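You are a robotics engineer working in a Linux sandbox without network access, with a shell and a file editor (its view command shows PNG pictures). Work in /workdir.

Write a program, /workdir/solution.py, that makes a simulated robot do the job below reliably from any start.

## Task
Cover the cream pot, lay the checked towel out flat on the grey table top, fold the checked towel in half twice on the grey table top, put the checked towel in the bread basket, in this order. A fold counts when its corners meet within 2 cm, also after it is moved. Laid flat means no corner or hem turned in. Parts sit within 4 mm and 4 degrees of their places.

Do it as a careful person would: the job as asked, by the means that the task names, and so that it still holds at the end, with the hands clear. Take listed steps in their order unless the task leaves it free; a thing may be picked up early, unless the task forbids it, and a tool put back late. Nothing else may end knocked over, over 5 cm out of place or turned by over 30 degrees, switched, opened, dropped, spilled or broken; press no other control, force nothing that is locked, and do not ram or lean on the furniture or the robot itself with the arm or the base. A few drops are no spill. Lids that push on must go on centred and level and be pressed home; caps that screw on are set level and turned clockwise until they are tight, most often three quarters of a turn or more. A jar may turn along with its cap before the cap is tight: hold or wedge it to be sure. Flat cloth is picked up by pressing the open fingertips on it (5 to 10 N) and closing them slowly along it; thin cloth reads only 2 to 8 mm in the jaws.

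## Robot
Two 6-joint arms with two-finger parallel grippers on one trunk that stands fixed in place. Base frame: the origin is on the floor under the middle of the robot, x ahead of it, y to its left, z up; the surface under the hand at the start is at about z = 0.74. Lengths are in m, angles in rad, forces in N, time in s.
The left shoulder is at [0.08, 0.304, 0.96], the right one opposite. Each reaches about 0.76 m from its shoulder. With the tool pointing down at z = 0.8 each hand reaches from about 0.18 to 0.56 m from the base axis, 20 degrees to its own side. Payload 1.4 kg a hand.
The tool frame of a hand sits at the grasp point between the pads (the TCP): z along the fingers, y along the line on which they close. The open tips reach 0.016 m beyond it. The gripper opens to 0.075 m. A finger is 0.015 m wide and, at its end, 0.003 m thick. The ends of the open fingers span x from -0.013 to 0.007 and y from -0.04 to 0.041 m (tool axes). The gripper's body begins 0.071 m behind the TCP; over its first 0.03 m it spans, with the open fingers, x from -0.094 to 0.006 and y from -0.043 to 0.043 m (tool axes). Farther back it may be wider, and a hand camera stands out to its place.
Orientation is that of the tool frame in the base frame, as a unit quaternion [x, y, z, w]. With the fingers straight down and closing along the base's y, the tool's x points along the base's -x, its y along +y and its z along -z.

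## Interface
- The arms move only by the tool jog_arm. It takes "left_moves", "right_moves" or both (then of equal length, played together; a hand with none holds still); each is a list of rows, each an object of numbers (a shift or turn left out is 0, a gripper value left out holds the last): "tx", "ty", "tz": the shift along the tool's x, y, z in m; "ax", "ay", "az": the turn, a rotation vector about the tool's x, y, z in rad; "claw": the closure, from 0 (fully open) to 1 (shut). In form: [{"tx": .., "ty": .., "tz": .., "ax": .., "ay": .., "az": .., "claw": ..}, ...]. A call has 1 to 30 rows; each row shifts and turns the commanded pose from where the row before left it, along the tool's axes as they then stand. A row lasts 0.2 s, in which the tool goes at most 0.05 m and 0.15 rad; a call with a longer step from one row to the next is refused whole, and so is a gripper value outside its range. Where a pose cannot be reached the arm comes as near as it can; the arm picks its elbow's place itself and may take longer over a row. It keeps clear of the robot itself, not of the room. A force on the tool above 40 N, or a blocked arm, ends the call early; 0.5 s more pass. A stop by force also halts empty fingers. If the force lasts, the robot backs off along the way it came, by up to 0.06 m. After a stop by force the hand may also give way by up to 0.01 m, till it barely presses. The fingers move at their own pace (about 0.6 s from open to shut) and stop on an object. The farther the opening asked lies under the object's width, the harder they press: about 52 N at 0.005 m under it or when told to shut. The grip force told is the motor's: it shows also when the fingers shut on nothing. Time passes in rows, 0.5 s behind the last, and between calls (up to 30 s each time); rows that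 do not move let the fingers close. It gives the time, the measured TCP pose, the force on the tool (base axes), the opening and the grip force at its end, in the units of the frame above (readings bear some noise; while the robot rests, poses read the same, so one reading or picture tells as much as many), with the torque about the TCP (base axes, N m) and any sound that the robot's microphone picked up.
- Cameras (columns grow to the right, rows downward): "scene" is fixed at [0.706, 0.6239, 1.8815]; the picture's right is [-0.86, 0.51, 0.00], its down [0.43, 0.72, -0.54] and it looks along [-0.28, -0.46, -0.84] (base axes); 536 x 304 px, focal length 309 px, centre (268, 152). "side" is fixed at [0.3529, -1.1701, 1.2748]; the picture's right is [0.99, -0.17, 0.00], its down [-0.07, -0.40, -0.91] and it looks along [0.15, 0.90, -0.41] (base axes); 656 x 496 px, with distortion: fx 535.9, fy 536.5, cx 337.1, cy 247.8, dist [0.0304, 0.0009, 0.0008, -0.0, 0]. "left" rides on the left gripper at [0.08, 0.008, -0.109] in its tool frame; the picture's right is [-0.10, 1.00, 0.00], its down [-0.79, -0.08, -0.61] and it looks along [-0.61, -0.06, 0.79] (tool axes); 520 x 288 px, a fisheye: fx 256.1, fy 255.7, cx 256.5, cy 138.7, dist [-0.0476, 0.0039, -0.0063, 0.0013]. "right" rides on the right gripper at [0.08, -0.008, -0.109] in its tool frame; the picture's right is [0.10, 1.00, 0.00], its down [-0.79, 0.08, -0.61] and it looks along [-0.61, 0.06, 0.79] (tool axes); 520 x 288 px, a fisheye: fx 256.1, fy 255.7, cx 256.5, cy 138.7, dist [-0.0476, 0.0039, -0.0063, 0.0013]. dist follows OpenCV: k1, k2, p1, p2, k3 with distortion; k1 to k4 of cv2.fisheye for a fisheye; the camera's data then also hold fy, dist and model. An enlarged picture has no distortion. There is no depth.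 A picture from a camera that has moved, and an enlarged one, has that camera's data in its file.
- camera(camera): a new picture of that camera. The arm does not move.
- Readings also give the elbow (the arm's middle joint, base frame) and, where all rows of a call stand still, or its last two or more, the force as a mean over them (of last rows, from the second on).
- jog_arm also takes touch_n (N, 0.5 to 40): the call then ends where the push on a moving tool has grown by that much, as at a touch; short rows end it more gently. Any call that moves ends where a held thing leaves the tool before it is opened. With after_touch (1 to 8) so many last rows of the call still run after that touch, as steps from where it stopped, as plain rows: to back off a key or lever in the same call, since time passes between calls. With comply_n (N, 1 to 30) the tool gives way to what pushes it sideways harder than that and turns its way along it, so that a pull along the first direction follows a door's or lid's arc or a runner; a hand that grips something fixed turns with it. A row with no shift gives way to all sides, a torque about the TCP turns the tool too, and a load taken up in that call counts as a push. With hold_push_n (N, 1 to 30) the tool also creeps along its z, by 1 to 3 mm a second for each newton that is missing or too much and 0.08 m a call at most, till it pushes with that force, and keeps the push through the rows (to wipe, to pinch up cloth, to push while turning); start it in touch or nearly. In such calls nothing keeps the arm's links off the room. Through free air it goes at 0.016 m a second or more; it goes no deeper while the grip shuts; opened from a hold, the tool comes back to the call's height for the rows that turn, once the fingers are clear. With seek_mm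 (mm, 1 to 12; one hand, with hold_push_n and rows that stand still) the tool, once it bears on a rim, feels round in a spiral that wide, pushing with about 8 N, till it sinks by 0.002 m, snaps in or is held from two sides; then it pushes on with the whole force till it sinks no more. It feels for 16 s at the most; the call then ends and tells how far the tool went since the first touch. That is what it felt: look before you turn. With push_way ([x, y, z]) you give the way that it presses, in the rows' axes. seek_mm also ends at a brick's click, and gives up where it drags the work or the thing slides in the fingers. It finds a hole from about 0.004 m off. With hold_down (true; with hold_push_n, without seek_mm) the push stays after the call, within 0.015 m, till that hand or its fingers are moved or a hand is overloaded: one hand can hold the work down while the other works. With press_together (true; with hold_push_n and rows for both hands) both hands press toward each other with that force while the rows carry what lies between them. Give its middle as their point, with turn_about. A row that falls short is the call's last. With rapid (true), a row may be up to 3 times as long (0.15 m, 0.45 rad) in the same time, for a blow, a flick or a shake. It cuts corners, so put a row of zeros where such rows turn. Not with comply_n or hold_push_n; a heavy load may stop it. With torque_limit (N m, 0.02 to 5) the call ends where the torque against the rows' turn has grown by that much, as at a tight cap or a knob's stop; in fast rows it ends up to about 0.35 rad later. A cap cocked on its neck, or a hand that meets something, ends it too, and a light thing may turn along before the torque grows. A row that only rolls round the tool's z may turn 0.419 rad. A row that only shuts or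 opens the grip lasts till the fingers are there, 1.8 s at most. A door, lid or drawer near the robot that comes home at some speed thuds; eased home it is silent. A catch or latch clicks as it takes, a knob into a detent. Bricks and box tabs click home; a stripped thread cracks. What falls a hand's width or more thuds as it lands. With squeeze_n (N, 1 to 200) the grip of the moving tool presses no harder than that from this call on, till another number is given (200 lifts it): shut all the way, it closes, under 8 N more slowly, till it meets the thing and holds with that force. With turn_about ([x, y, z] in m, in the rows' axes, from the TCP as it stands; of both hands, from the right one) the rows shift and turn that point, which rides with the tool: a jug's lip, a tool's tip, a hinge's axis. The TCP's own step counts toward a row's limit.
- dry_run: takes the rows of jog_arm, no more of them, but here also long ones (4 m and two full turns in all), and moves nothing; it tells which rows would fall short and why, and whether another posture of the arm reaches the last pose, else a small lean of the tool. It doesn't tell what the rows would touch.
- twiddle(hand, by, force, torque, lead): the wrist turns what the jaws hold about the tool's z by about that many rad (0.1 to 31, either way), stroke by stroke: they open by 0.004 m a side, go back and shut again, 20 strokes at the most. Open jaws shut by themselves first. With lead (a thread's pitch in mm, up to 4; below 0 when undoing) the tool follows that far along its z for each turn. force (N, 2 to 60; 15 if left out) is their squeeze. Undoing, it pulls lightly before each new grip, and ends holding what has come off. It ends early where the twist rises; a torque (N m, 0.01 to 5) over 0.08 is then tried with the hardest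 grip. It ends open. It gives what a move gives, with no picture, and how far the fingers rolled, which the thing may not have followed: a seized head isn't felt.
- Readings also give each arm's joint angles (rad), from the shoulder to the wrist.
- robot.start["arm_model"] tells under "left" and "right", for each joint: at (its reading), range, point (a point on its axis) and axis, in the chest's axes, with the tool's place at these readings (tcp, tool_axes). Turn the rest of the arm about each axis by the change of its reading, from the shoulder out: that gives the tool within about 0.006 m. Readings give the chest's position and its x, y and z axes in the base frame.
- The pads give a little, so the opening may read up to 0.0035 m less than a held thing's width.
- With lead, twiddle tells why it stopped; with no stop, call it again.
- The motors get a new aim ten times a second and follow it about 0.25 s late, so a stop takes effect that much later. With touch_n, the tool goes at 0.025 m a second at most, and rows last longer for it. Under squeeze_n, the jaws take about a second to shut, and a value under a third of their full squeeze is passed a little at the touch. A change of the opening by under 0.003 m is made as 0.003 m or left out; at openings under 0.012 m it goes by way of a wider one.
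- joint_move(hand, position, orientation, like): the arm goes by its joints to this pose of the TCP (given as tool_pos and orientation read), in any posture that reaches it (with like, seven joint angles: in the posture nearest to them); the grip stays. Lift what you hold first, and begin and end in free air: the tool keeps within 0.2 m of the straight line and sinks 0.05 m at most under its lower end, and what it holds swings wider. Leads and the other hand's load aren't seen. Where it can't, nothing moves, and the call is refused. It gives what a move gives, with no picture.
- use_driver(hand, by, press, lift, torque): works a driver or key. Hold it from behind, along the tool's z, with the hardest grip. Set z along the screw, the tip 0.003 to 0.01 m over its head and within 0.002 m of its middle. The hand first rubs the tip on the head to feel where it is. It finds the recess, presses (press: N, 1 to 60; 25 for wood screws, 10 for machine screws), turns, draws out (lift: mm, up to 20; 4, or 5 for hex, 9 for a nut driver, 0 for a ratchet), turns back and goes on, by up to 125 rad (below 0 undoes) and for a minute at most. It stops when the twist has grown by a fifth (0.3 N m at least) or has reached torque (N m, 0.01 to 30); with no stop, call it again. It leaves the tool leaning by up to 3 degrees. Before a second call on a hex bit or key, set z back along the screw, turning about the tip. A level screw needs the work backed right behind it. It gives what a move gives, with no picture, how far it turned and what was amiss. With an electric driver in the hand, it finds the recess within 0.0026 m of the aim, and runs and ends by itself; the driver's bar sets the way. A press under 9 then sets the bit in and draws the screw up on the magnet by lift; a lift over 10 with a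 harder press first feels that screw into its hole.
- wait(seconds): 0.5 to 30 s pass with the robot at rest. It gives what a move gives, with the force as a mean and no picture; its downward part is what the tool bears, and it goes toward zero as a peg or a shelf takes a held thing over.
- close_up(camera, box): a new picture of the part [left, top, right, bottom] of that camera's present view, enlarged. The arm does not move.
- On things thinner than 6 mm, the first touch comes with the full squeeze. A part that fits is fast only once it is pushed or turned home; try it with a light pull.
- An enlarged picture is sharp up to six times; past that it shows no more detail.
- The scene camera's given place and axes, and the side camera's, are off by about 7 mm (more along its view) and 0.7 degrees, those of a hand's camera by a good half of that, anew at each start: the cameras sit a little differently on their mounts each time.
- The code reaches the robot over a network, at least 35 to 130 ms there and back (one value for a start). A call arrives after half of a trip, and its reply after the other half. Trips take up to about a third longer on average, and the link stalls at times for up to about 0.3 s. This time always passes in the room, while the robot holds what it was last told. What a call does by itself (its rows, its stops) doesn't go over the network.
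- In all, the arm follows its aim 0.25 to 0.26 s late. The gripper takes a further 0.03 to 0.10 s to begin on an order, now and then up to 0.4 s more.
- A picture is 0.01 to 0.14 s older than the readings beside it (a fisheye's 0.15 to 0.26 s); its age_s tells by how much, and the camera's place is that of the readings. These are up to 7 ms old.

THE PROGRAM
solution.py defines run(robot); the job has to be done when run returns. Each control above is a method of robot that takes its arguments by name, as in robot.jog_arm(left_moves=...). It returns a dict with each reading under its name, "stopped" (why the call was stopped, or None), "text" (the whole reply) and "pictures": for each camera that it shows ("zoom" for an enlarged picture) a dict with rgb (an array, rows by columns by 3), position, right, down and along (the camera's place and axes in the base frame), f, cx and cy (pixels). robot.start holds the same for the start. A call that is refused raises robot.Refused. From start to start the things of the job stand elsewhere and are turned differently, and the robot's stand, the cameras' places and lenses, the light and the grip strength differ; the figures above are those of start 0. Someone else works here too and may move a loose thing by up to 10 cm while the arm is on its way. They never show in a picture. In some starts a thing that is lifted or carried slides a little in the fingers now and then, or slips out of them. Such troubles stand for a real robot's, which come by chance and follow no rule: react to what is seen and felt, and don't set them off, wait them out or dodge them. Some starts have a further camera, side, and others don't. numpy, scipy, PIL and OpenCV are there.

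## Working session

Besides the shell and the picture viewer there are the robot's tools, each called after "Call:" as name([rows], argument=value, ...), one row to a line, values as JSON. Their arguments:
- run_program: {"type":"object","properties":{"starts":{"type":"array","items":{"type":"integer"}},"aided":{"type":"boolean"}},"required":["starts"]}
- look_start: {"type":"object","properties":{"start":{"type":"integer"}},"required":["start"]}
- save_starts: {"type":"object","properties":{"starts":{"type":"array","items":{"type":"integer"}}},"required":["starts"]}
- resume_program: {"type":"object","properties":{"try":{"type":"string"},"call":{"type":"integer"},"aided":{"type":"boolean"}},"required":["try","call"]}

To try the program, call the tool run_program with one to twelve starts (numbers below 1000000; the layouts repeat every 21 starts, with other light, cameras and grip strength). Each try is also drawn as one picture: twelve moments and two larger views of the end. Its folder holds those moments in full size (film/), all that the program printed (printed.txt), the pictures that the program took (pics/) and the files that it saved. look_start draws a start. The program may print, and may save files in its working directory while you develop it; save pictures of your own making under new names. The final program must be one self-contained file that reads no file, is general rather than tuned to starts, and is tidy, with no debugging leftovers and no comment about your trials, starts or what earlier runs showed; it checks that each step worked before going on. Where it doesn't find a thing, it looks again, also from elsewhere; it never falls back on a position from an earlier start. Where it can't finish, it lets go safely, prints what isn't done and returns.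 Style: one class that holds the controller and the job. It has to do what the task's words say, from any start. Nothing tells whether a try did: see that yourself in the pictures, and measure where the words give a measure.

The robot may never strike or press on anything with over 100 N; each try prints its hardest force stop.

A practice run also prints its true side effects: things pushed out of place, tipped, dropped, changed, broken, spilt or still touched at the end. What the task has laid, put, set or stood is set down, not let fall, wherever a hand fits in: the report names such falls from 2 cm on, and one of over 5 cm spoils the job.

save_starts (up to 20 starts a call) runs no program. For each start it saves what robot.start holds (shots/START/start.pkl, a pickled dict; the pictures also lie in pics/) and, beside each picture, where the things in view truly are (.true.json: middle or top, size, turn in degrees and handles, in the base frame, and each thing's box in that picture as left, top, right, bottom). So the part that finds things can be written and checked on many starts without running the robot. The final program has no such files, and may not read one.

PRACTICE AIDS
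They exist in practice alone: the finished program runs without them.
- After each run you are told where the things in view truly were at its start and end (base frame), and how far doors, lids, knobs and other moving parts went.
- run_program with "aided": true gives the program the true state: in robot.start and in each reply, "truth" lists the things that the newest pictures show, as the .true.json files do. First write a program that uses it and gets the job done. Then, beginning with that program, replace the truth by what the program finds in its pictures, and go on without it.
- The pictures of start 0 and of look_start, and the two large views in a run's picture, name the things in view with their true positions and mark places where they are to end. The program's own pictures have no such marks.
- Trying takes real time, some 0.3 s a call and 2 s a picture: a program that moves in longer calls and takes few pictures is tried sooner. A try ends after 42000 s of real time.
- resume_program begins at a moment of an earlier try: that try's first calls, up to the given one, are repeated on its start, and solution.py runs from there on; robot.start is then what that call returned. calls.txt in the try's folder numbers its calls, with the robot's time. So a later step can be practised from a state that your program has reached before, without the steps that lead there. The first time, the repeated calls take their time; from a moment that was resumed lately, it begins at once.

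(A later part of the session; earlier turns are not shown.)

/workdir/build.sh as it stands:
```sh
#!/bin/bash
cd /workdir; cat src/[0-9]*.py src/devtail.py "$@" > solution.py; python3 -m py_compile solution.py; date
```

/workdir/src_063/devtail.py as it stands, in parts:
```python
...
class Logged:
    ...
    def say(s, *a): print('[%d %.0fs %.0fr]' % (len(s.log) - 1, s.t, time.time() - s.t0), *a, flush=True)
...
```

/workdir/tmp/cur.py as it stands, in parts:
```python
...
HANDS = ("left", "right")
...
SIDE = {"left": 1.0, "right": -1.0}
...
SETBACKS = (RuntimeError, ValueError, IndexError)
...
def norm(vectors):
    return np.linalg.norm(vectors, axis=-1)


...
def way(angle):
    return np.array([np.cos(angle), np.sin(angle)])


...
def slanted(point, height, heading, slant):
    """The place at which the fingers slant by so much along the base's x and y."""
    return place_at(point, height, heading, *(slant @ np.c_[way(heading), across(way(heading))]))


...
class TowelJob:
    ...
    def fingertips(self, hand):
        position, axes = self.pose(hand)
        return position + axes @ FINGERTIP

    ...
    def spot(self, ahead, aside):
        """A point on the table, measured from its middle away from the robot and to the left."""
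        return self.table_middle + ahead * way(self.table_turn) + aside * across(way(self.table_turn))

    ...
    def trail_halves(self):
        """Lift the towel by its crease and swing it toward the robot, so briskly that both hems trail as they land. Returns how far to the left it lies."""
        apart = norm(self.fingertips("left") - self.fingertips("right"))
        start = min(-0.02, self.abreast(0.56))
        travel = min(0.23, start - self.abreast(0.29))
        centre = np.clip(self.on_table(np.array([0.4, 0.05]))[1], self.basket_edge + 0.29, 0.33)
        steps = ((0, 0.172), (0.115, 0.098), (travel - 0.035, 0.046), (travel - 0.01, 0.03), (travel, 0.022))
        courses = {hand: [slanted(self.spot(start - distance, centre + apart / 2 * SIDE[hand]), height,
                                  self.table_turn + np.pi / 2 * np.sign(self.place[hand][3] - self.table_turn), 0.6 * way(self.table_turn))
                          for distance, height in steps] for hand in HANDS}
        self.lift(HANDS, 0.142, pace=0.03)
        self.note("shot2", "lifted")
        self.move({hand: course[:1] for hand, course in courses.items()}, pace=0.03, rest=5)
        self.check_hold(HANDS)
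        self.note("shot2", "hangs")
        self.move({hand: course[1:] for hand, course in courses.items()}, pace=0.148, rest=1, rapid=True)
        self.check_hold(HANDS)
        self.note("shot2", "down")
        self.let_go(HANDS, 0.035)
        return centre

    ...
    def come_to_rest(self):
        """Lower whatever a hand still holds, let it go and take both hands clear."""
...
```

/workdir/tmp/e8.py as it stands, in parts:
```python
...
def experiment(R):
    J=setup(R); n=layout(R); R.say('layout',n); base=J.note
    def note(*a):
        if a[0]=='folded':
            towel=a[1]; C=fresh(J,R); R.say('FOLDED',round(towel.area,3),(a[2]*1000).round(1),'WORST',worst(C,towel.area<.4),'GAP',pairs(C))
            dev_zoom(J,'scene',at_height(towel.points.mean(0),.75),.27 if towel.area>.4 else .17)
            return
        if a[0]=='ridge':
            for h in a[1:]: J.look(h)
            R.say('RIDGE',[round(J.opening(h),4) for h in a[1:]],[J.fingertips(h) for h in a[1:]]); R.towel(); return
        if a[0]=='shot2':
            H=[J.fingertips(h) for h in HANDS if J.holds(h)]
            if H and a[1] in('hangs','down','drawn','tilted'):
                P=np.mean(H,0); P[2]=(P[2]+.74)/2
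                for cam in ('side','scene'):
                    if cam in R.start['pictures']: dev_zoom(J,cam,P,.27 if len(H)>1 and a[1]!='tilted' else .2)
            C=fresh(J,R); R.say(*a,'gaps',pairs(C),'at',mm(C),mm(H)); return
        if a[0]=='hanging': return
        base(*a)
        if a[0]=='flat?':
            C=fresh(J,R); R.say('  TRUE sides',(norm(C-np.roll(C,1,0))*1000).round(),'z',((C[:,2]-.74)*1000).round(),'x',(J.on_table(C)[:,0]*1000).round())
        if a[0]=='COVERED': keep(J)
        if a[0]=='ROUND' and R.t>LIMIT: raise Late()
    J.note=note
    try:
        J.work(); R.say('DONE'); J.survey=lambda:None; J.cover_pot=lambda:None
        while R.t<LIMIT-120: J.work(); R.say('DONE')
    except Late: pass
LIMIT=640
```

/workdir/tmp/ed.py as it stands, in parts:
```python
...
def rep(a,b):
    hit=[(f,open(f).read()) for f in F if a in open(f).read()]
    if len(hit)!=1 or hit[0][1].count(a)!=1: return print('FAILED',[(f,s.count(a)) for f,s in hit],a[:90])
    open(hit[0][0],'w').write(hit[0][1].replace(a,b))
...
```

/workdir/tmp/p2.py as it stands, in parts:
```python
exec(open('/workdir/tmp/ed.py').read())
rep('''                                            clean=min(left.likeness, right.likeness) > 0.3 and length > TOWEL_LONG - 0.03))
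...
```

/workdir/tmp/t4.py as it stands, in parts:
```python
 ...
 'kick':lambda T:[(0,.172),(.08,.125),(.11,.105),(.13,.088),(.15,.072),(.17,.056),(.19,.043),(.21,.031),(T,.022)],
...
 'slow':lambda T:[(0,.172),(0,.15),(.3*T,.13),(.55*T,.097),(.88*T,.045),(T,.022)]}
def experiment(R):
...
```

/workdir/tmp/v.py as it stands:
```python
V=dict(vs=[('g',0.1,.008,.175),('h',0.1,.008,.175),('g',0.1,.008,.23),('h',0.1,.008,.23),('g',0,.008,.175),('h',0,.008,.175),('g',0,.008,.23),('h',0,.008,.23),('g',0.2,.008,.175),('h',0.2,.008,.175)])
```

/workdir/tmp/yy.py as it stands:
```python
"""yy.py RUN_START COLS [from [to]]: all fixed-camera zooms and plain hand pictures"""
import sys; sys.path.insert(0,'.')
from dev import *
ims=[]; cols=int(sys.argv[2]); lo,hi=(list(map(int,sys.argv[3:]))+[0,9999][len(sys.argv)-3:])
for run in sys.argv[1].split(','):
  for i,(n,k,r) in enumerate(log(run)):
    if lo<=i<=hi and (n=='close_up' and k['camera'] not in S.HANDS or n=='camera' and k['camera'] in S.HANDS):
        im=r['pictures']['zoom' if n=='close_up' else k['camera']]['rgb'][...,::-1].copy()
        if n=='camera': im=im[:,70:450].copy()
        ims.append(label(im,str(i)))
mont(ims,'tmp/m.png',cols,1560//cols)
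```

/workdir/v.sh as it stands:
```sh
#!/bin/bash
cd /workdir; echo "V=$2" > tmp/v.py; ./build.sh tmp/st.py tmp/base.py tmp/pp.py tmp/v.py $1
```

```bash
cd /workdir; cat runs/065_start143/out.txt | cut -c1-280; export OMP_NUM_THREADS=1; python3 tmp/yy.py 065_start143 5
```

```text
[2 624s 8r] restored 061_start143
[6 630s 71r] fling 0.2 0.012 0.23 apart 447 hang [[3, -10, -1], [-21, -1, -1]] DOWN [[-2, -9, -2], [-4, -1, -1], [6, -477, 3], [-4, 469, -4]] z [5, 2, 3, 7] len [151, 145, 149, 153] [0.0026, 0.0029]
[10 636s 148r] mid 0.2 0.012 0.23 apart 448 hang [[3, -10, -5], [-28, -1, -2]] DOWN [[-2, -8, -2], [-3, -1, -1], [6, -476, 4], [-5, 469, -5]] z [6, 2, 3, 8] len [151, 145, 148, 153] [0.0026, 0.0029]
[14 643s 215r] kick 0.2 0.012 0.23 apart 453 hang [[2, -10, -4], [-29, 0, -4]] DOWN [[-2, -7, -3], [-3, -1, -1], [5, -476, 3], [-4, 470, -5]] z [5, 2, 3, 8] len [151, 146, 149, 153] [0.0026, 0.0029]
[18 652s 285r] slow 0 0.012 0.23 apart 454 hang [[1, -8, -4], [-25, 0, -2]] DOWN [[-2, -7, -4], [-35, -2, 0], [38, -472, 2], [-5, 467, -6]] z [3, 1, 1, 7] len [151, 113, 148, 153] [0.0026, 0.0029]
[22 658s 337r] high 0.2 0.012 0.23 apart 454 hang [[-4, -7, -4], [-37, 1, -4]] DOWN [[-2, -9, -5], [-3, 0, -1], [5, -477, 1], [-4, 468, -5]] z [3, 2, 3, 8] len [151, 146, 149, 153] [0.0026, 0.0029]
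[26 664s 395r] fling 0.6 0.012 0.23 apart 453 hang [[-13, -7, -7], [-36, -1, -8]] DOWN [[1, -8, -3], [-16, -16, 0], [21, -457, 4], [-4, 465, -7]] z [5, 1, 1, 8] len [152, 131, 147, 151] [0.0026, 0.0029]
[30 671s 457r] mid 0.6 0.012 0.23 apart 453 hang [[-12, -8, -6], [-35, -5, -7]] DOWN [[0, -7, -3], [-17, -17, 0], [23, -457, 3], [-6, 467, -6]] z [4, 1, 1, 7] len [154, 131, 148, 154] [0.0026, 0.0029]
[34 678s 534r] mid 0.2 0.02 0.23 apart 463 hang [[1, -10, -2], [-30, -6, -3]] DOWN [[-5, -8, -5], [-1, -1, -2], [2, -475, 0], [-6, 468, -3]] z [2, 2, 4, 7] len [149, 147, 148, 154] [0.0026, 0.0029]
[38 684s 603r] fling 0.2 0.02 0.23 apart 463 hang [[-2, -9, -3], [-24, -2, -5]] DOWN [[-24, -5, -1], [-3, 0, -1], [-20, -466, 8], [-1, 461, -8]] z [12, 4, 5, 13] len [125, 145, 148, 149] [0.0026, 0.0029]
[42 691s 685r] mid 0.2 0 0.23 apart 443 hang [[-4, -11, -1], [-33, -2, -4]] DOWN [[0, -7, -1], [-3, 0, -1], [7, -477, 2], [-4, 470, -2]] z [6, 4, 5, 7] len [153, 146, 149, 153] [0.0026, 0.0029]
[42 691s 685r] end
```

View /workdir/tmp/m.png

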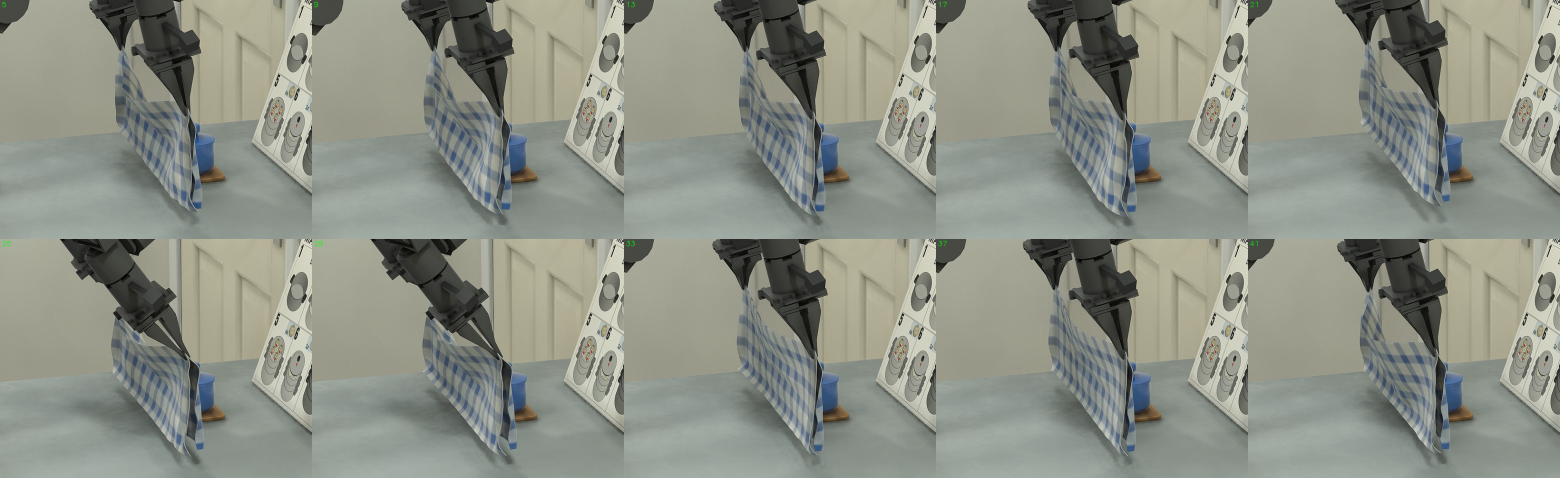

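```bash
cd /workdir; python3 - <<'EOF'
s=open('tmp/t4.py').read()
s=s.replace(" 'slow':"," 'g':lambda T:[(0,.172),(.06,.14),(.12,.095),((.1+T)/2,.06),(T-.02,.036),(T,.022)],\n 'h':lambda T:[(0,.18),(.075,.138),(.3*T+.075,.083),(T-.03,.048),(T-.01,.031),(T,.022)],\n 'slow':")
open('tmp/t4.py','w').write(s)
EOF
./v.sh tmp/t4.py "dict(vs=[('g',0.1,.008,.175),('h',0.1,.008,.175),('g',0.1,.008,.23),('h',0.1,.008,.23),('g',0,.008,.175),('h',0,.008,.175),('g',0,.008,.23),('h',0,.008,.23),('g',0.2,.008,.175),('h',0.2,.008,.175)])"
```

```text
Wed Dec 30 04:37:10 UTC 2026
```

Call:
resume_program(try="061_start143", call=370, aided=true)

```text
start 143: the program ran to its end; ended at 685 s after 32 calls; force stops 0; side effects: br towel is still touched; picture: runs/066_start143/film.png
truly, at the start (base frame, m): sour cream lid middle [0.695, 0.179, 0.764], turned -11.0 degrees; checked towel middle [0.459, 0.22, 0.766], its own corners [[0.377, 0.162, 0.741], [0.391, 0.302, 0.741], [0.451, 0.236, 0.799], [0.473, 0.118, 0.763]], 19% lying open; grey table top top [0.585, -0.225, 0.74], turned -90.0 degrees; basket top [0.441, -0.586, 0.745], turned -103.0 degrees
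truly, at the end (base frame, m): sour cream lid middle [0.638, 0.081, 0.814], turned -22.0 degrees; checked towel middle [0.461, 0.052, 0.745], its own corners [[0.536, -0.187, 0.748], [0.531, 0.29, 0.741], [0.534, 0.291, 0.743], [0.538, -0.177, 0.749]], 50% lying open; grey table top top [0.585, -0.225, 0.74], turned -90.0 degrees; basket top [0.441, -0.586, 0.745], turned -103.0 degrees; serving board middle [0.635, 0.13, 0.744], turned -90.0 degrees; sour cream pot middle [0.635, 0.08, 0.775], turned -90.0 degrees; bread basket middle [0.441, -0.586, 0.762], turned -103.0 degrees
```

```bash
cd /workdir; cat runs/066_start143/out.txt | cut -c1-280
```

```text
[2 624s 12r] restored 061_start143
[5 630s 75r] g 0.1 0.008 0.175 apart 443 hang [[3, -9, 0], [-19, -2, 2]] DOWN [[-2, -6, -3], [-2, -3, -1], [5, -469, 0], [-5, 466, -2]] z [1, 1, 2, 4] len [150, 145, 147, 152] [0.0026, 0.0029]
[8 636s 145r] h 0.1 0.008 0.175 apart 444 hang [[2, -8, -4], [-18, -1, -1]] DOWN [[-5, -10, -4], [-4, -2, -1], [6, -477, 1], [-7, 469, -4]] z [2, 1, 2, 6] len [149, 143, 147, 154] [0.0026, 0.0029]
[11 642s 219r] g 0.1 0.008 0.23 apart 447 hang [[-3, -9, -3], [-23, -1, -1]] DOWN [[-1, -8, -2], [-2, -3, -1], [5, -475, 4], [-4, 470, -5]] z [5, 1, 2, 7] len [152, 147, 149, 153] [0.0026, 0.0029]
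[14 648s 290r] h 0.1 0.008 0.23 apart 447 hang [[-8, -10, -4], [-24, -2, -2]] DOWN [[-3, -10, -3], [-4, -2, -1], [10, -477, 2], [-9, 469, -4]] z [4, 2, 3, 7] len [153, 143, 147, 156] [0.0026, 0.0029]
[17 654s 360r] g 0 0.008 0.175 apart 450 hang [[-6, -8, -4], [-23, -1, -2]] DOWN [[-1, -7, -2], [-2, -3, -1], [7, -466, 2], [-6, 462, -3]] z [3, 1, 2, 5] len [152, 145, 147, 153] [0.0026, 0.0029]
[20 660s 431r] h 0 0.008 0.175 apart 449 hang [[-2, -8, -5], [-24, -1, -2]] DOWN [[-3, -12, -3], [-3, -3, -1], [6, -478, 4], [-6, 469, -6]] z [5, 1, 2, 8] len [150, 144, 147, 153] [0.0026, 0.0029]
[23 666s 499r] g 0 0.008 0.23 apart 449 hang [[-4, -9, -4], [-23, -2, -2]] DOWN [[-1, -8, -1], [-2, -2, -2], [8, -476, 6], [-7, 470, -5]] z [7, 1, 3, 8] len [153, 145, 147, 154] [0.0026, 0.0029]
[26 673s 567r] h 0 0.008 0.23 apart 453 hang [[-8, -8, -2], [-25, -1, -3]] DOWN [[0, -10, -1], [-3, -1, -1], [13, -477, 6], [-10, 468, -6]] z [8, 2, 3, 9] len [156, 143, 146, 156] [0.0026, 0.0029]
[29 679s 639r] g 0.2 0.008 0.175 apart 448 hang [[-2, -10, -2], [-29, -2, -4]] DOWN [[-1, -5, -1], [-2, -2, -2], [10, -466, 6], [-9, 463, -5]] z [7, 1, 3, 8] len [154, 144, 146, 155] [0.0026, 0.0029]
[32 685s 703r] h 0.2 0.008 0.175 apart 448 hang [[-7, -10, -3], [-27, -2, -4]] DOWN [[-2, -10, -1], [-4, -1, -2], [6, -477, 7], [-4, 468, -6]] z [8, 1, 3, 9] len [151, 145, 149, 153] [0.0026, 0.0029]
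[32 685s 703r] end
```

```bash
cd /workdir; cat > tmp/p3.py <<'EOF'
exec(open('/workdir/tmp/ed.py').read())
rep('''        apart = norm(self.fingertips("left") - self.fingertips("right"))
        start = min(''','''        apart = norm(self.fingertips("left") - self.fingertips("right")) + 0.008
        start = min(''')
rep('''        steps = ((0, 0.172), (0.115, 0.098), (travel - 0.035, 0.046), (travel - 0.01, 0.03), (travel, 0.022))
        courses = {hand: [slanted(self.spot(start - distance, centre + apart / 2 * SIDE[hand]), height,
                                  self.table_turn + np.pi / 2 * np.sign(self.place[hand][3] - self.table_turn), 0.6 * way(self.table_turn))
                          for distance, height in steps] for hand in HANDS}
''','''        steps = ((0, 0.172), (0.06, 0.14), (0.12, 0.095), (0.05 + travel / 2, 0.06), (travel - 0.02, 0.036), (travel, 0.022))
        courses = {hand: [slanted(self.spot(start - distance, centre + apart / 2 * SIDE[hand]), height,
                                  self.table_turn + np.pi / 2 * np.sign(self.place[hand][3] - self.table_turn),
                                  np.interp(distance, [0, 0.9 * travel], [0.1, 0.6]) * way(self.table_turn))
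                          for distance, height in steps] for hand in HANDS}
''')
EOF
python3 tmp/p3.py; export OMP_NUM_THREADS=1; python3 tmp/k7.py 0 1 2 4 12 15 16 | cut -c1-200; sed -i 's/^LIMIT=640/LIMIT=860/; s/while R.t<LIMIT-120/while R.t<LIMIT-260/' tmp/e8.py
python3 - <<'EOF'
s=open('/workdir/tmp/e8.py').read()
s=s.replace("    except Late: pass\n","    except Late: pass\n    except SETBACKS as e: R.say('NOT DONE',e,traceback.format_exc()[-600:]); J.come_to_rest()\n")
open('/workdir/tmp/e8.py','w').write(s)
EOF
cat src/20_camera.py src/25_things.py; ls tmp/*.py | wc -l
```

```text
0 [ 0.48 -0.02] strip [0.35 0.07] tilt [[0.0, 0.0]] 0.0 end [ 0.34  0.13 -0.3 ] 0.0 xt -0.281 -0.054 ytmax 0.41 gap 0.034 ([0.29, 0.18, -0.3], 0.4) []
1 [ 0.58 -0.22] strip [0.39 0.05] tilt [[0.0, 0.0]] 0.0 end [ 0.44  0.07 -0.3 ] 0.1 xt -0.281 -0.054 ytmax 0.55 gap 0.036 ([0.39, 0.12, -0.3], 0.0) []
2 [ 0.64 -0.18] strip [0.39 0.05] tilt [[0.0, 0.0]] 0.0 end [ 0.49  0.08 -0.3 ] 0.23 xt -0.281 -0.054 ytmax 0.51 gap 0.036 ([0.44, 0.13, -0.3], 0.0) []
4 [ 0.54 -0.38] strip [ 0.35 -0.04] tilt [[0.0, 0.0]] 0.0 end [ 0.39 -0.08 -0.3 ] 0.57 xt -0.281 -0.054 ytmax 0.55 gap 0.03 ([0.34, -0.03, -0.3], 0.0) []
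12 [ 0.54 -0.08] strip [0.35 0.05] tilt [[0.0, 0.0]] 0.0 end [ 0.39  0.08 -0.3 ] 0.0 xt -0.281 -0.054 ytmax 0.41 gap 0.034 ([0.34, 0.13, -0.3], 0.0) []
15 [ 0.48 -0.12] strip [0.35 0.05] tilt [[0.0, 0.0]] 0.0 end [ 0.34  0.08 -0.3 ] 0.0 xt -0.281 -0.054 ytmax 0.46 gap 0.034 ([0.29, 0.13, -0.3], 0.4) []
16 [ 0.58 -0.02] strip [0.39 0.13] tilt [[0.0, 0.0]] 0.0 end [ 0.44  0.13 -0.3 ] 0.0 xt -0.281 -0.054 ytmax 0.41 gap 0.036 ([0.39, 0.18, -0.3], 0.0) []
    # ------------------------------------------------------------------ cameras and their calibration

    def view_of(self, camera, picture):
        """A picture with its camera's pose, corrected if the camera rides on a hand."""
        view = dict(picture, camera=camera, axes=np.c_[picture["right"], picture["down"], picture["along"]])
        if camera in HANDS:
            offset, tilt = self.told_mount[camera]
            axes = Rotation.from_matrix(view["axes"] @ tilt.T).as_matrix()
            view.update(reading=(view["position"] - axes @ offset, axes), opening=self.opening(camera))
            self.locate(view)
        return view

    def locate(self, view):
        position, axes = view["tool"] = self.corrected(view["camera"], *view["reading"])
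        offset, tilt = self.mount[view["camera"]]
        view.update(position=position + axes @ offset, axes=axes @ tilt)

    def look(self, camera, box=None):
        if box is None:
            return self.view_of(camera, self.robot.camera(camera=camera)["pictures"][camera])
        return self.view_of(camera, self.robot.close_up(camera=camera, box=box)["pictures"]["zoom"])

    def look_at(self, hand, point, radius):
        """A hand's enlarged picture of what lies within a radius of a point."""
        view = dict(self.robot.start["pictures"][hand], camera=hand, reading=self.reading(hand))
        self.locate(view)
        size = np.array(view["rgb"].shape[1::-1])
        middle, half = np.clip(project(view, point[:3]), 0, size), radius * view["f"] / norm(point[:3] - view["position"])
        return self.look(hand, np.clip([middle - half, middle + half], 0, size).astype(int).ravel().tolist())

    def regard(self, hand, point, distance, swing=0.0):
        """Point the fingers at something from a distance, so that the camera sees it clear of them."""
        for lean in np.arange(0, 1, 0.05):
            place = np.r_[point[:3], bearing(point[:2] - SHOULDER[hand][:2]) + swing, lean, 0]
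            place[:3] -= distance * axes_at(place)[:, 2]
            if self.orientation(hand, place, 0.1) is not None:
                break
        self.move({hand: [self.raised(hand), place]}, claw=0, rest=2)

    @staticmethod
    def gripper_in(views):
        """What stays dark in all of a hand's views: its own gripper and the rim of the lens."""
        light = np.percentile([view["rgb"].max(2) for view in views], 80, axis=0)
        return light < 0.62 * np.median(light[:90, 130:390])

    @staticmethod
    def finger_peaks(gripper):
        """The two pixels at which the open fingers end."""
        labels = ndimage.label(gripper)[0]
        rows, columns = np.nonzero(labels[:200, 120:400] == np.bincount(labels[gripper]).argmax())
        peaks = []
        for half in (columns < 140, columns >= 140):
            top = half & (rows <= rows[half].min() + 1)
            peaks.append([120 + columns[top].mean(), rows[half].min() - 0.5])
        return np.array(peaks)

    @staticmethod
    def matches(views, grippers):
        """Rows of two views' numbers and their sight lines to one and the same feature."""
        sift = cv2.SIFT_create(900, contrastThreshold=0.015)
        features = []
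        for view in views:
            grey = cv2.resize(cv2.cvtColor(view["rgb"], cv2.COLOR_RGB2GRAY), None, fx=2, fy=2, interpolation=cv2.INTER_CUBIC)
            free = ~ndimage.binary_dilation(grippers[view["camera"]], iterations=5)
            points, marks = sift.detectAndCompute(grey, cv2.resize(free.astype(np.uint8), None, fx=2, fy=2))
            pixels = (np.array([point.pt for point in points]) - 0.75) / 2
            features.append((sight_lines(view, pixels), np.sqrt(marks / marks.sum(1, keepdims=True))))
        rows = []
        for first, second in itertools.combinations(range(len(views)), 2):
            (lines, marks), (other_lines, other_marks) = features[first], features[second]
            unlike = 1 - marks @ other_marks.T
            best, two = unlike.argmin(1), np.partition(unlike, 1, axis=1)
            sure = np.flatnonzero((two[:, 0] < 0.52 * two[:, 1]) & (unlike.argmin(0)[best] == np.arange(len(best))))
            if len(sure) >= 8:
                rows += [np.r_[first, second, lines[k], other_lines[best[k]]] for k in sure[::len(sure) // 60 + 1]]
        return np.array(rows).reshape(-1, 8)

    def calibrate(self, views):
        """Fit the joints' zero errors and the cameras' mounts so that sight lines to a feature meet.

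        Returns the number of features that agree in the end.
        """
        own = {hand: [view for view in views if view["camera"] == hand] for hand in HANDS}
        grippers = {hand: self.gripper_in(own[hand]) for hand in HANDS}
        peaks = {hand: self.finger_peaks(grippers[hand]) for hand in HANDS}
        pairs = self.matches(views, grippers)
        first, second = pairs[:, :2].astype(int).T
        spread = np.r_[0.005, 0.01, 0.01, 0.05, 0.05, 0.05, [0.02] * 3, [0.003] * 3, [0.005] * 3]

        def misses(guess):
            for hand, errors in zip(HANDS, guess.reshape(2, -1) * spread):
                self.joint_error[hand], self.base_error[hand] = errors[:6], errors[6:9]
                self.mount[hand] = self.told_mount[hand][0] + errors[9:12], self.told_mount[hand][1] @ turn(errors[12:])
            for view in views:
                self.locate(view)
            places, axes = (np.array([view[key] for view in views]) for key in ("position", "axes"))
            one = np.einsum("nij,nj->ni", axes[first], pairs[:, 2:5])
            two = np.einsum("nij,nj->ni", axes[second], pairs[:, 5:8])
            base = unit(places[second] - places[first])
            across = np.cross(base, one)
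            return (across * two).sum(1) / np.hypot(norm(across), norm(np.cross(base, two))) * views[0]["f"]

        def cost(guess, scale):
            miss = misses(guess)
            terms = [0.6 * np.sign(miss) * np.sqrt(np.log1p((miss / scale)**2)), guess]
            for hand in HANDS:
                view = own[hand][0]
                seen = project(view, view["tool"][0] + FINGER_PEAKS @ view["tool"][1].T) - peaks[hand]
                drift = np.mean([view["tool"][0] - view["reading"][0] for view in own[hand]], 0)
                terms += [3 * np.tanh(seen.ravel() / 6) * 2, drift / 0.002]
            return np.concatenate(terms)

        guess = np.zeros(2 * len(spread))
        for scale in (8, 2, 0.6):
            guess = least_squares(cost, guess, args=(scale,), max_nfev=7).x
        return int((abs(misses(guess)) < 1).sum())

    def survey(self):
        """Look over the table from several postures with both hands, calibrate on these views and find the things."""
        views = []
        for rise in (0, 0.04, 0.08):
            for x, y, z, heading, lean in ((0.33, 0.3, 1.03, 1.2, 0), (0.3, 0.3, 1.06, -0.2, 0.25), (0.43, 0.17, 1.07, -0.5, 0.6),
                                           (0.43, 0.14, 0.93, 0.1, 0.3), (0.41, 0.33, 0.93, -0.7, 0.3), (0.29, 0.22, 0.94, -0.3, 0.35),
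                                           (0.33, 0.22, 0.99, 0.1, 0), (0.35, 0.24, 1.02, -1.4, 0)):
                self.move({hand: [[x, (y + rise) * SIDE[hand], z + rise / 2, heading * SIDE[hand], lean, 0]] for hand in HANDS}, claw=0, rest=2)
                views += [self.look(hand) for hand in HANDS]
            agreeing = self.calibrate(views[-32:])
            self.note("calibrated", agreeing)
            shown = views[-16:] + [self.look("scene")]
            self.pot, self.lid = self.blue_things(views[-16:])
            if agreeing > 150 and self.find_table(shown) and self.find_basket(shown) and self.lid is not None:
                self.find_board(shown)
                self.centre = np.clip(self.on_table(np.array([0.4, 0.0]))[1], 0.29, 0.345)
                self.lane = max(-0.17, self.abreast(0.35))
                return
        raise RuntimeError("the table, the basket or the pot is not to be seen")

    # ------------------------------------------------------------------ finding the table, the basket, the pot and its lid

    @staticmethod
    def blueness(view):
        logs = np.log(cv2.GaussianBlur(view["rgb"].astype(np.float32), (0, 0), 0.8) + 6)
        return logs[..., 2] - logs[..., 0]

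    def blue_in(self, view, margin):
        """The pixels that are bluer than the grey things by a margin."""
        blue = self.blueness(view)
        lit = view["rgb"][..., 2] > 0.42 * np.median(view["rgb"][..., 2][abs(blue - 0.1) < 0.25])
        return lit & (blue > np.median(blue[abs(blue - 0.1) < 0.25]) + margin)

    def mapped(self, view, values, height):
        """A picture's values laid on the map at some height, and where the picture shows the map at all."""
        pixels = project(view, at_height(GRID, height)).astype(np.float32)
        seen = cv2.remap(1 - self.hidden(view), pixels, None, cv2.INTER_NEAREST) > 0
        return cv2.remap(values.astype(np.float32), pixels, None, cv2.INTER_LINEAR, borderMode=cv2.BORDER_REPLICATE), seen

    def find_rectangle(self, views, height, half, belongs, guess, reach):
        """Middle and turn of a rectangle, and how well it shows.

        belongs tells, from 0 to 1, which points are of it, given their blueness and lightness beside the table's.
        """
        votes, weights = 0, 0.2
        for view in views:
            blue, seen = self.mapped(view, self.blueness(view), height)
            light = self.mapped(view, np.log(view["rgb"].mean(2) + 6), height)[0]
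            bare = seen & (norm(GRID - [0.5, 0.05]) < 0.2) & (abs(blue - 0.15) < 0.35)
            if bare.sum() > 500:
                weight = seen * (0.3 / norm(at_height(GRID, height) - view["position"]))
                vote = belongs(blue - np.median(blue[bare]), light - np.median(light[bare]))
                # What stands high enlarges a thing in some views, so a vote against counts more.
                weight *= 2 - 1.5 * vote
                votes, weights = votes + weight * (2 * vote - 1), weights + weight
        sides = np.repeat(1j**np.arange(4), 24)
        outline = sides * (1 + 1j * np.tile(np.linspace(-0.85, 0.85, 24), 4))
        outline = outline.real * half[0] + 1j * outline.imag * half[1]
        best, lever = np.array(guess, float), np.array([1, 1, 1 / max(half)])
        for step in (0.02, 0.005, 0.001):
            blurred = ndimage.gaussian_filter(votes / weights, (0.4 * step + 0.002) / CELL)
            poses = best + np.array(list(itertools.product(*(np.arange(-far, far + 1e-6, size) for far, size in zip(reach, step * lever)))))
            scores = 0
            for sign in (1, -1):
                points = poses[:, :1] + 1j * poses[:, 1:2] + np.exp(1j * poses[:, 2:]) * (outline - sign * (step + 0.004) * sides)
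                scores += sign * on_map(blurred, np.stack([points.real, points.imag], -1)).mean(1) / 2
            best, reach = poses[scores.argmax()], 1.2 * step * lever
        return best, scores.max()

    def find_table(self, views):
        pose, shown = self.find_rectangle(views, TABLE_Z, TABLE_HALF, lambda blue, light: np.exp(-(blue / 0.11)**2 - (light / 0.9)**4), [0.6, 0, 0], [0.2, 0.5, 1])
        self.table_middle, self.table_turn = pose[:2], pose[2]
        self.note("table", pose, round(shown, 2))
        return shown > 0.1

    def find_wooden(self, views, height, half, guess, reach):
        """A wooden rectangle's pose, its corners on the table, and whether it shows."""
        pose, shown = self.find_rectangle(views, height, half, lambda blue, _: np.clip(-2 * blue - 0.3, 0, 1), np.r_[guess, self.table_turn], reach)
        return pose, self.on_table(pose[:2] + (SIGNS * half) @ np.array([way(pose[2]), across(way(pose[2]))])), shown > 0.15

    def find_basket(self, views):
        pose, corners, shows = self.find_wooden(views, BASKET_TOP, BASKET_HALF, self.spot(-0.05, 0), [0.25, 0.5, 0.8])
        self.note("basket", pose, shows)
        if shows:
            self.basket, self.basket_edge = pose, corners[:, 1].max()
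        return shows

    def find_board(self, views):
        pose, corners, shows = self.find_wooden(views, TABLE_Z + 0.006, BOARD_HALF, self.pot[:2], [0.06, 0.1, 0.45])
        self.board = pose if shows else np.r_[self.pot[:2] + BOARD_HALF[1] / 2 * across(way(self.table_turn)), self.table_turn]
        self.board_edge = corners[:, 0].min() if shows else self.on_table(self.pot)[0] - BOARD_HALF[0]
        self.note("board", pose, self.board_edge, shows)

    def agreed(self, views, masks, height, radius):
        """How well the views agree, for each point of the map, that a disc at some height lies within their masks."""
        maps = [self.mapped(view, mask, height) for view, mask in zip(views, masks)]
        share = sum(values * seen for values, seen in maps) / np.maximum(sum(seen for _, seen in maps), 2)
        return cv2.filter2D(share**2, -1, disc(radius) / disc(radius).sum())

    def blue_things(self, views):
        """Rough poses of the pot and of its lid, from where all views agree on solid blue or on cream within blue."""
        blues = [self.blue_in(view, 0.35) for view in views]
        solids = [blue.astype(np.uint8) for blue in blues]
        for solid in solids:
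            for contour in cv2.findContours(solid, cv2.RETR_EXTERNAL, cv2.CHAIN_APPROX_SIMPLE)[0]:
                cv2.fillConvexPoly(solid, cv2.convexHull(contour), 1)
        low, high = (self.agreed(views, solids, height, 0.028) for height in (TABLE_Z + 0.017, POT_RIM - 0.012))
        cream = low * self.agreed(views, [solid & ~blue for solid, blue in zip(solids, blues)], POT_RIM - 0.008, 0.016)
        is_open = cream.max() > 0.15
        best = np.unravel_index((low * high + 3 * is_open * cream).argmax(), low.shape)
        pot = np.r_[GRID[best], POT_RIM, 0, 0]
        if high[best] < 0.15:
            return None, None
        if not is_open:
            return pot, pot.copy()
        others = [solid & ~silhouette(view, round_body(POT, pot)) for view, solid in zip(views, solids)]
        low = self.agreed(views, others, TABLE_Z + 0.017, 0.028) * (norm(GRID - pot[:2]) > 0.06)
        self.note("blue", pot[:2], GRID.reshape(-1, 2)[low.argmax()], np.array([high[best], cream.max(), low.max()]))
        return pot, np.r_[GRID.reshape(-1, 2)[low.argmax()], TABLE_Z + 0.013, 0, 0] if low.max() > 0.3 else None

    def fit_round(self, views, shape, guess, tilting, rising=0.01, cover=None):
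        """Fit a round blue thing to its outlines. Returns its pose and the share of the outlines that fits.

        The first ring shows badly, so an outline counts only where another ring is outermost.
        tilting and rising tell how unsure the guess is; cover holds the points of a thing in front.
        """
        ways = way(np.linspace(0, 2 * np.pi, 48, endpoint=False))
        spread = np.r_[0.02, 0.02, rising, tilting, tilting, [0.002 * (len(views) > 1)] * 3 * len(views)]
        scales = [view["f"] / norm(view["position"] - guess[:3]) for view in views]
        covers = [self.hidden(view) > 0 if cover is None else ndimage.binary_dilation(silhouette(view, cover), iterations=6) for view in views]
        masks = []
        for view, covered in zip(views, covers):
            patches = ndimage.label(ndimage.binary_opening(self.blue_in(view, 0.27) & ~covered, iterations=2))[0]
            inside = patches[silhouette(view, round_body(shape, guess))]
            masks.append((patches > 0) & np.isin(patches, np.flatnonzero(np.bincount(inside) > 0.03 * len(inside))))

        def bodies(errors):
            return round_body(shape, guess + (errors * spread)[:5]) + (errors * spread)[5:].reshape(-1, 1, 1, 3)

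        def misses(errors):
            return np.concatenate([((project(view, body) @ ways).max((0, 1)) - bound)[usable] / scale
                                   for view, body, scale, (bound, usable) in zip(views, bodies(errors), scales, bounds)])

        def cost(errors, margin):
            miss = misses(errors)
            return np.r_[np.sign(miss) * np.sqrt(np.log1p((6 * miss / margin)**2)), errors]

        errors = np.zeros(len(spread))
        for margin in (0.015, 0.012, 0.008, 0.005, 0.003):
            bounds = []
            for view, mask, covered, body, scale in zip(views, masks, covers, bodies(errors), scales):
                blot = np.argwhere(mask & (ndimage.distance_transform_edt(~silhouette(view, body)) < margin * scale))[:, ::-1]
                if len(blot) < 100:
                    return guess, 0.0
                pixels = project(view, body).reshape(-1, 2)
                outermost = (pixels @ ways).argmax(0)
                in_sight = ndimage.map_coordinates(ndimage.binary_erosion(~covered, iterations=3), pixels[outermost].T[::-1], order=0)
                bounds.append(((blot @ ways).max(0) + 0.5, in_sight & (outermost >= body.shape[1])))
            errors = least_squares(cost, errors, args=(margin,), max_nfev=15).x
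        return guess + (errors * spread)[:5], (abs(misses(errors)) < 0.0012).sum() / max(len(misses(errors)), 14 * len(views))

125
```

```bash
cd /workdir; ./build.sh tmp/base.py tmp/e8.py; cp -r src src_067
```

```text
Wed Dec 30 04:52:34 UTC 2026
```

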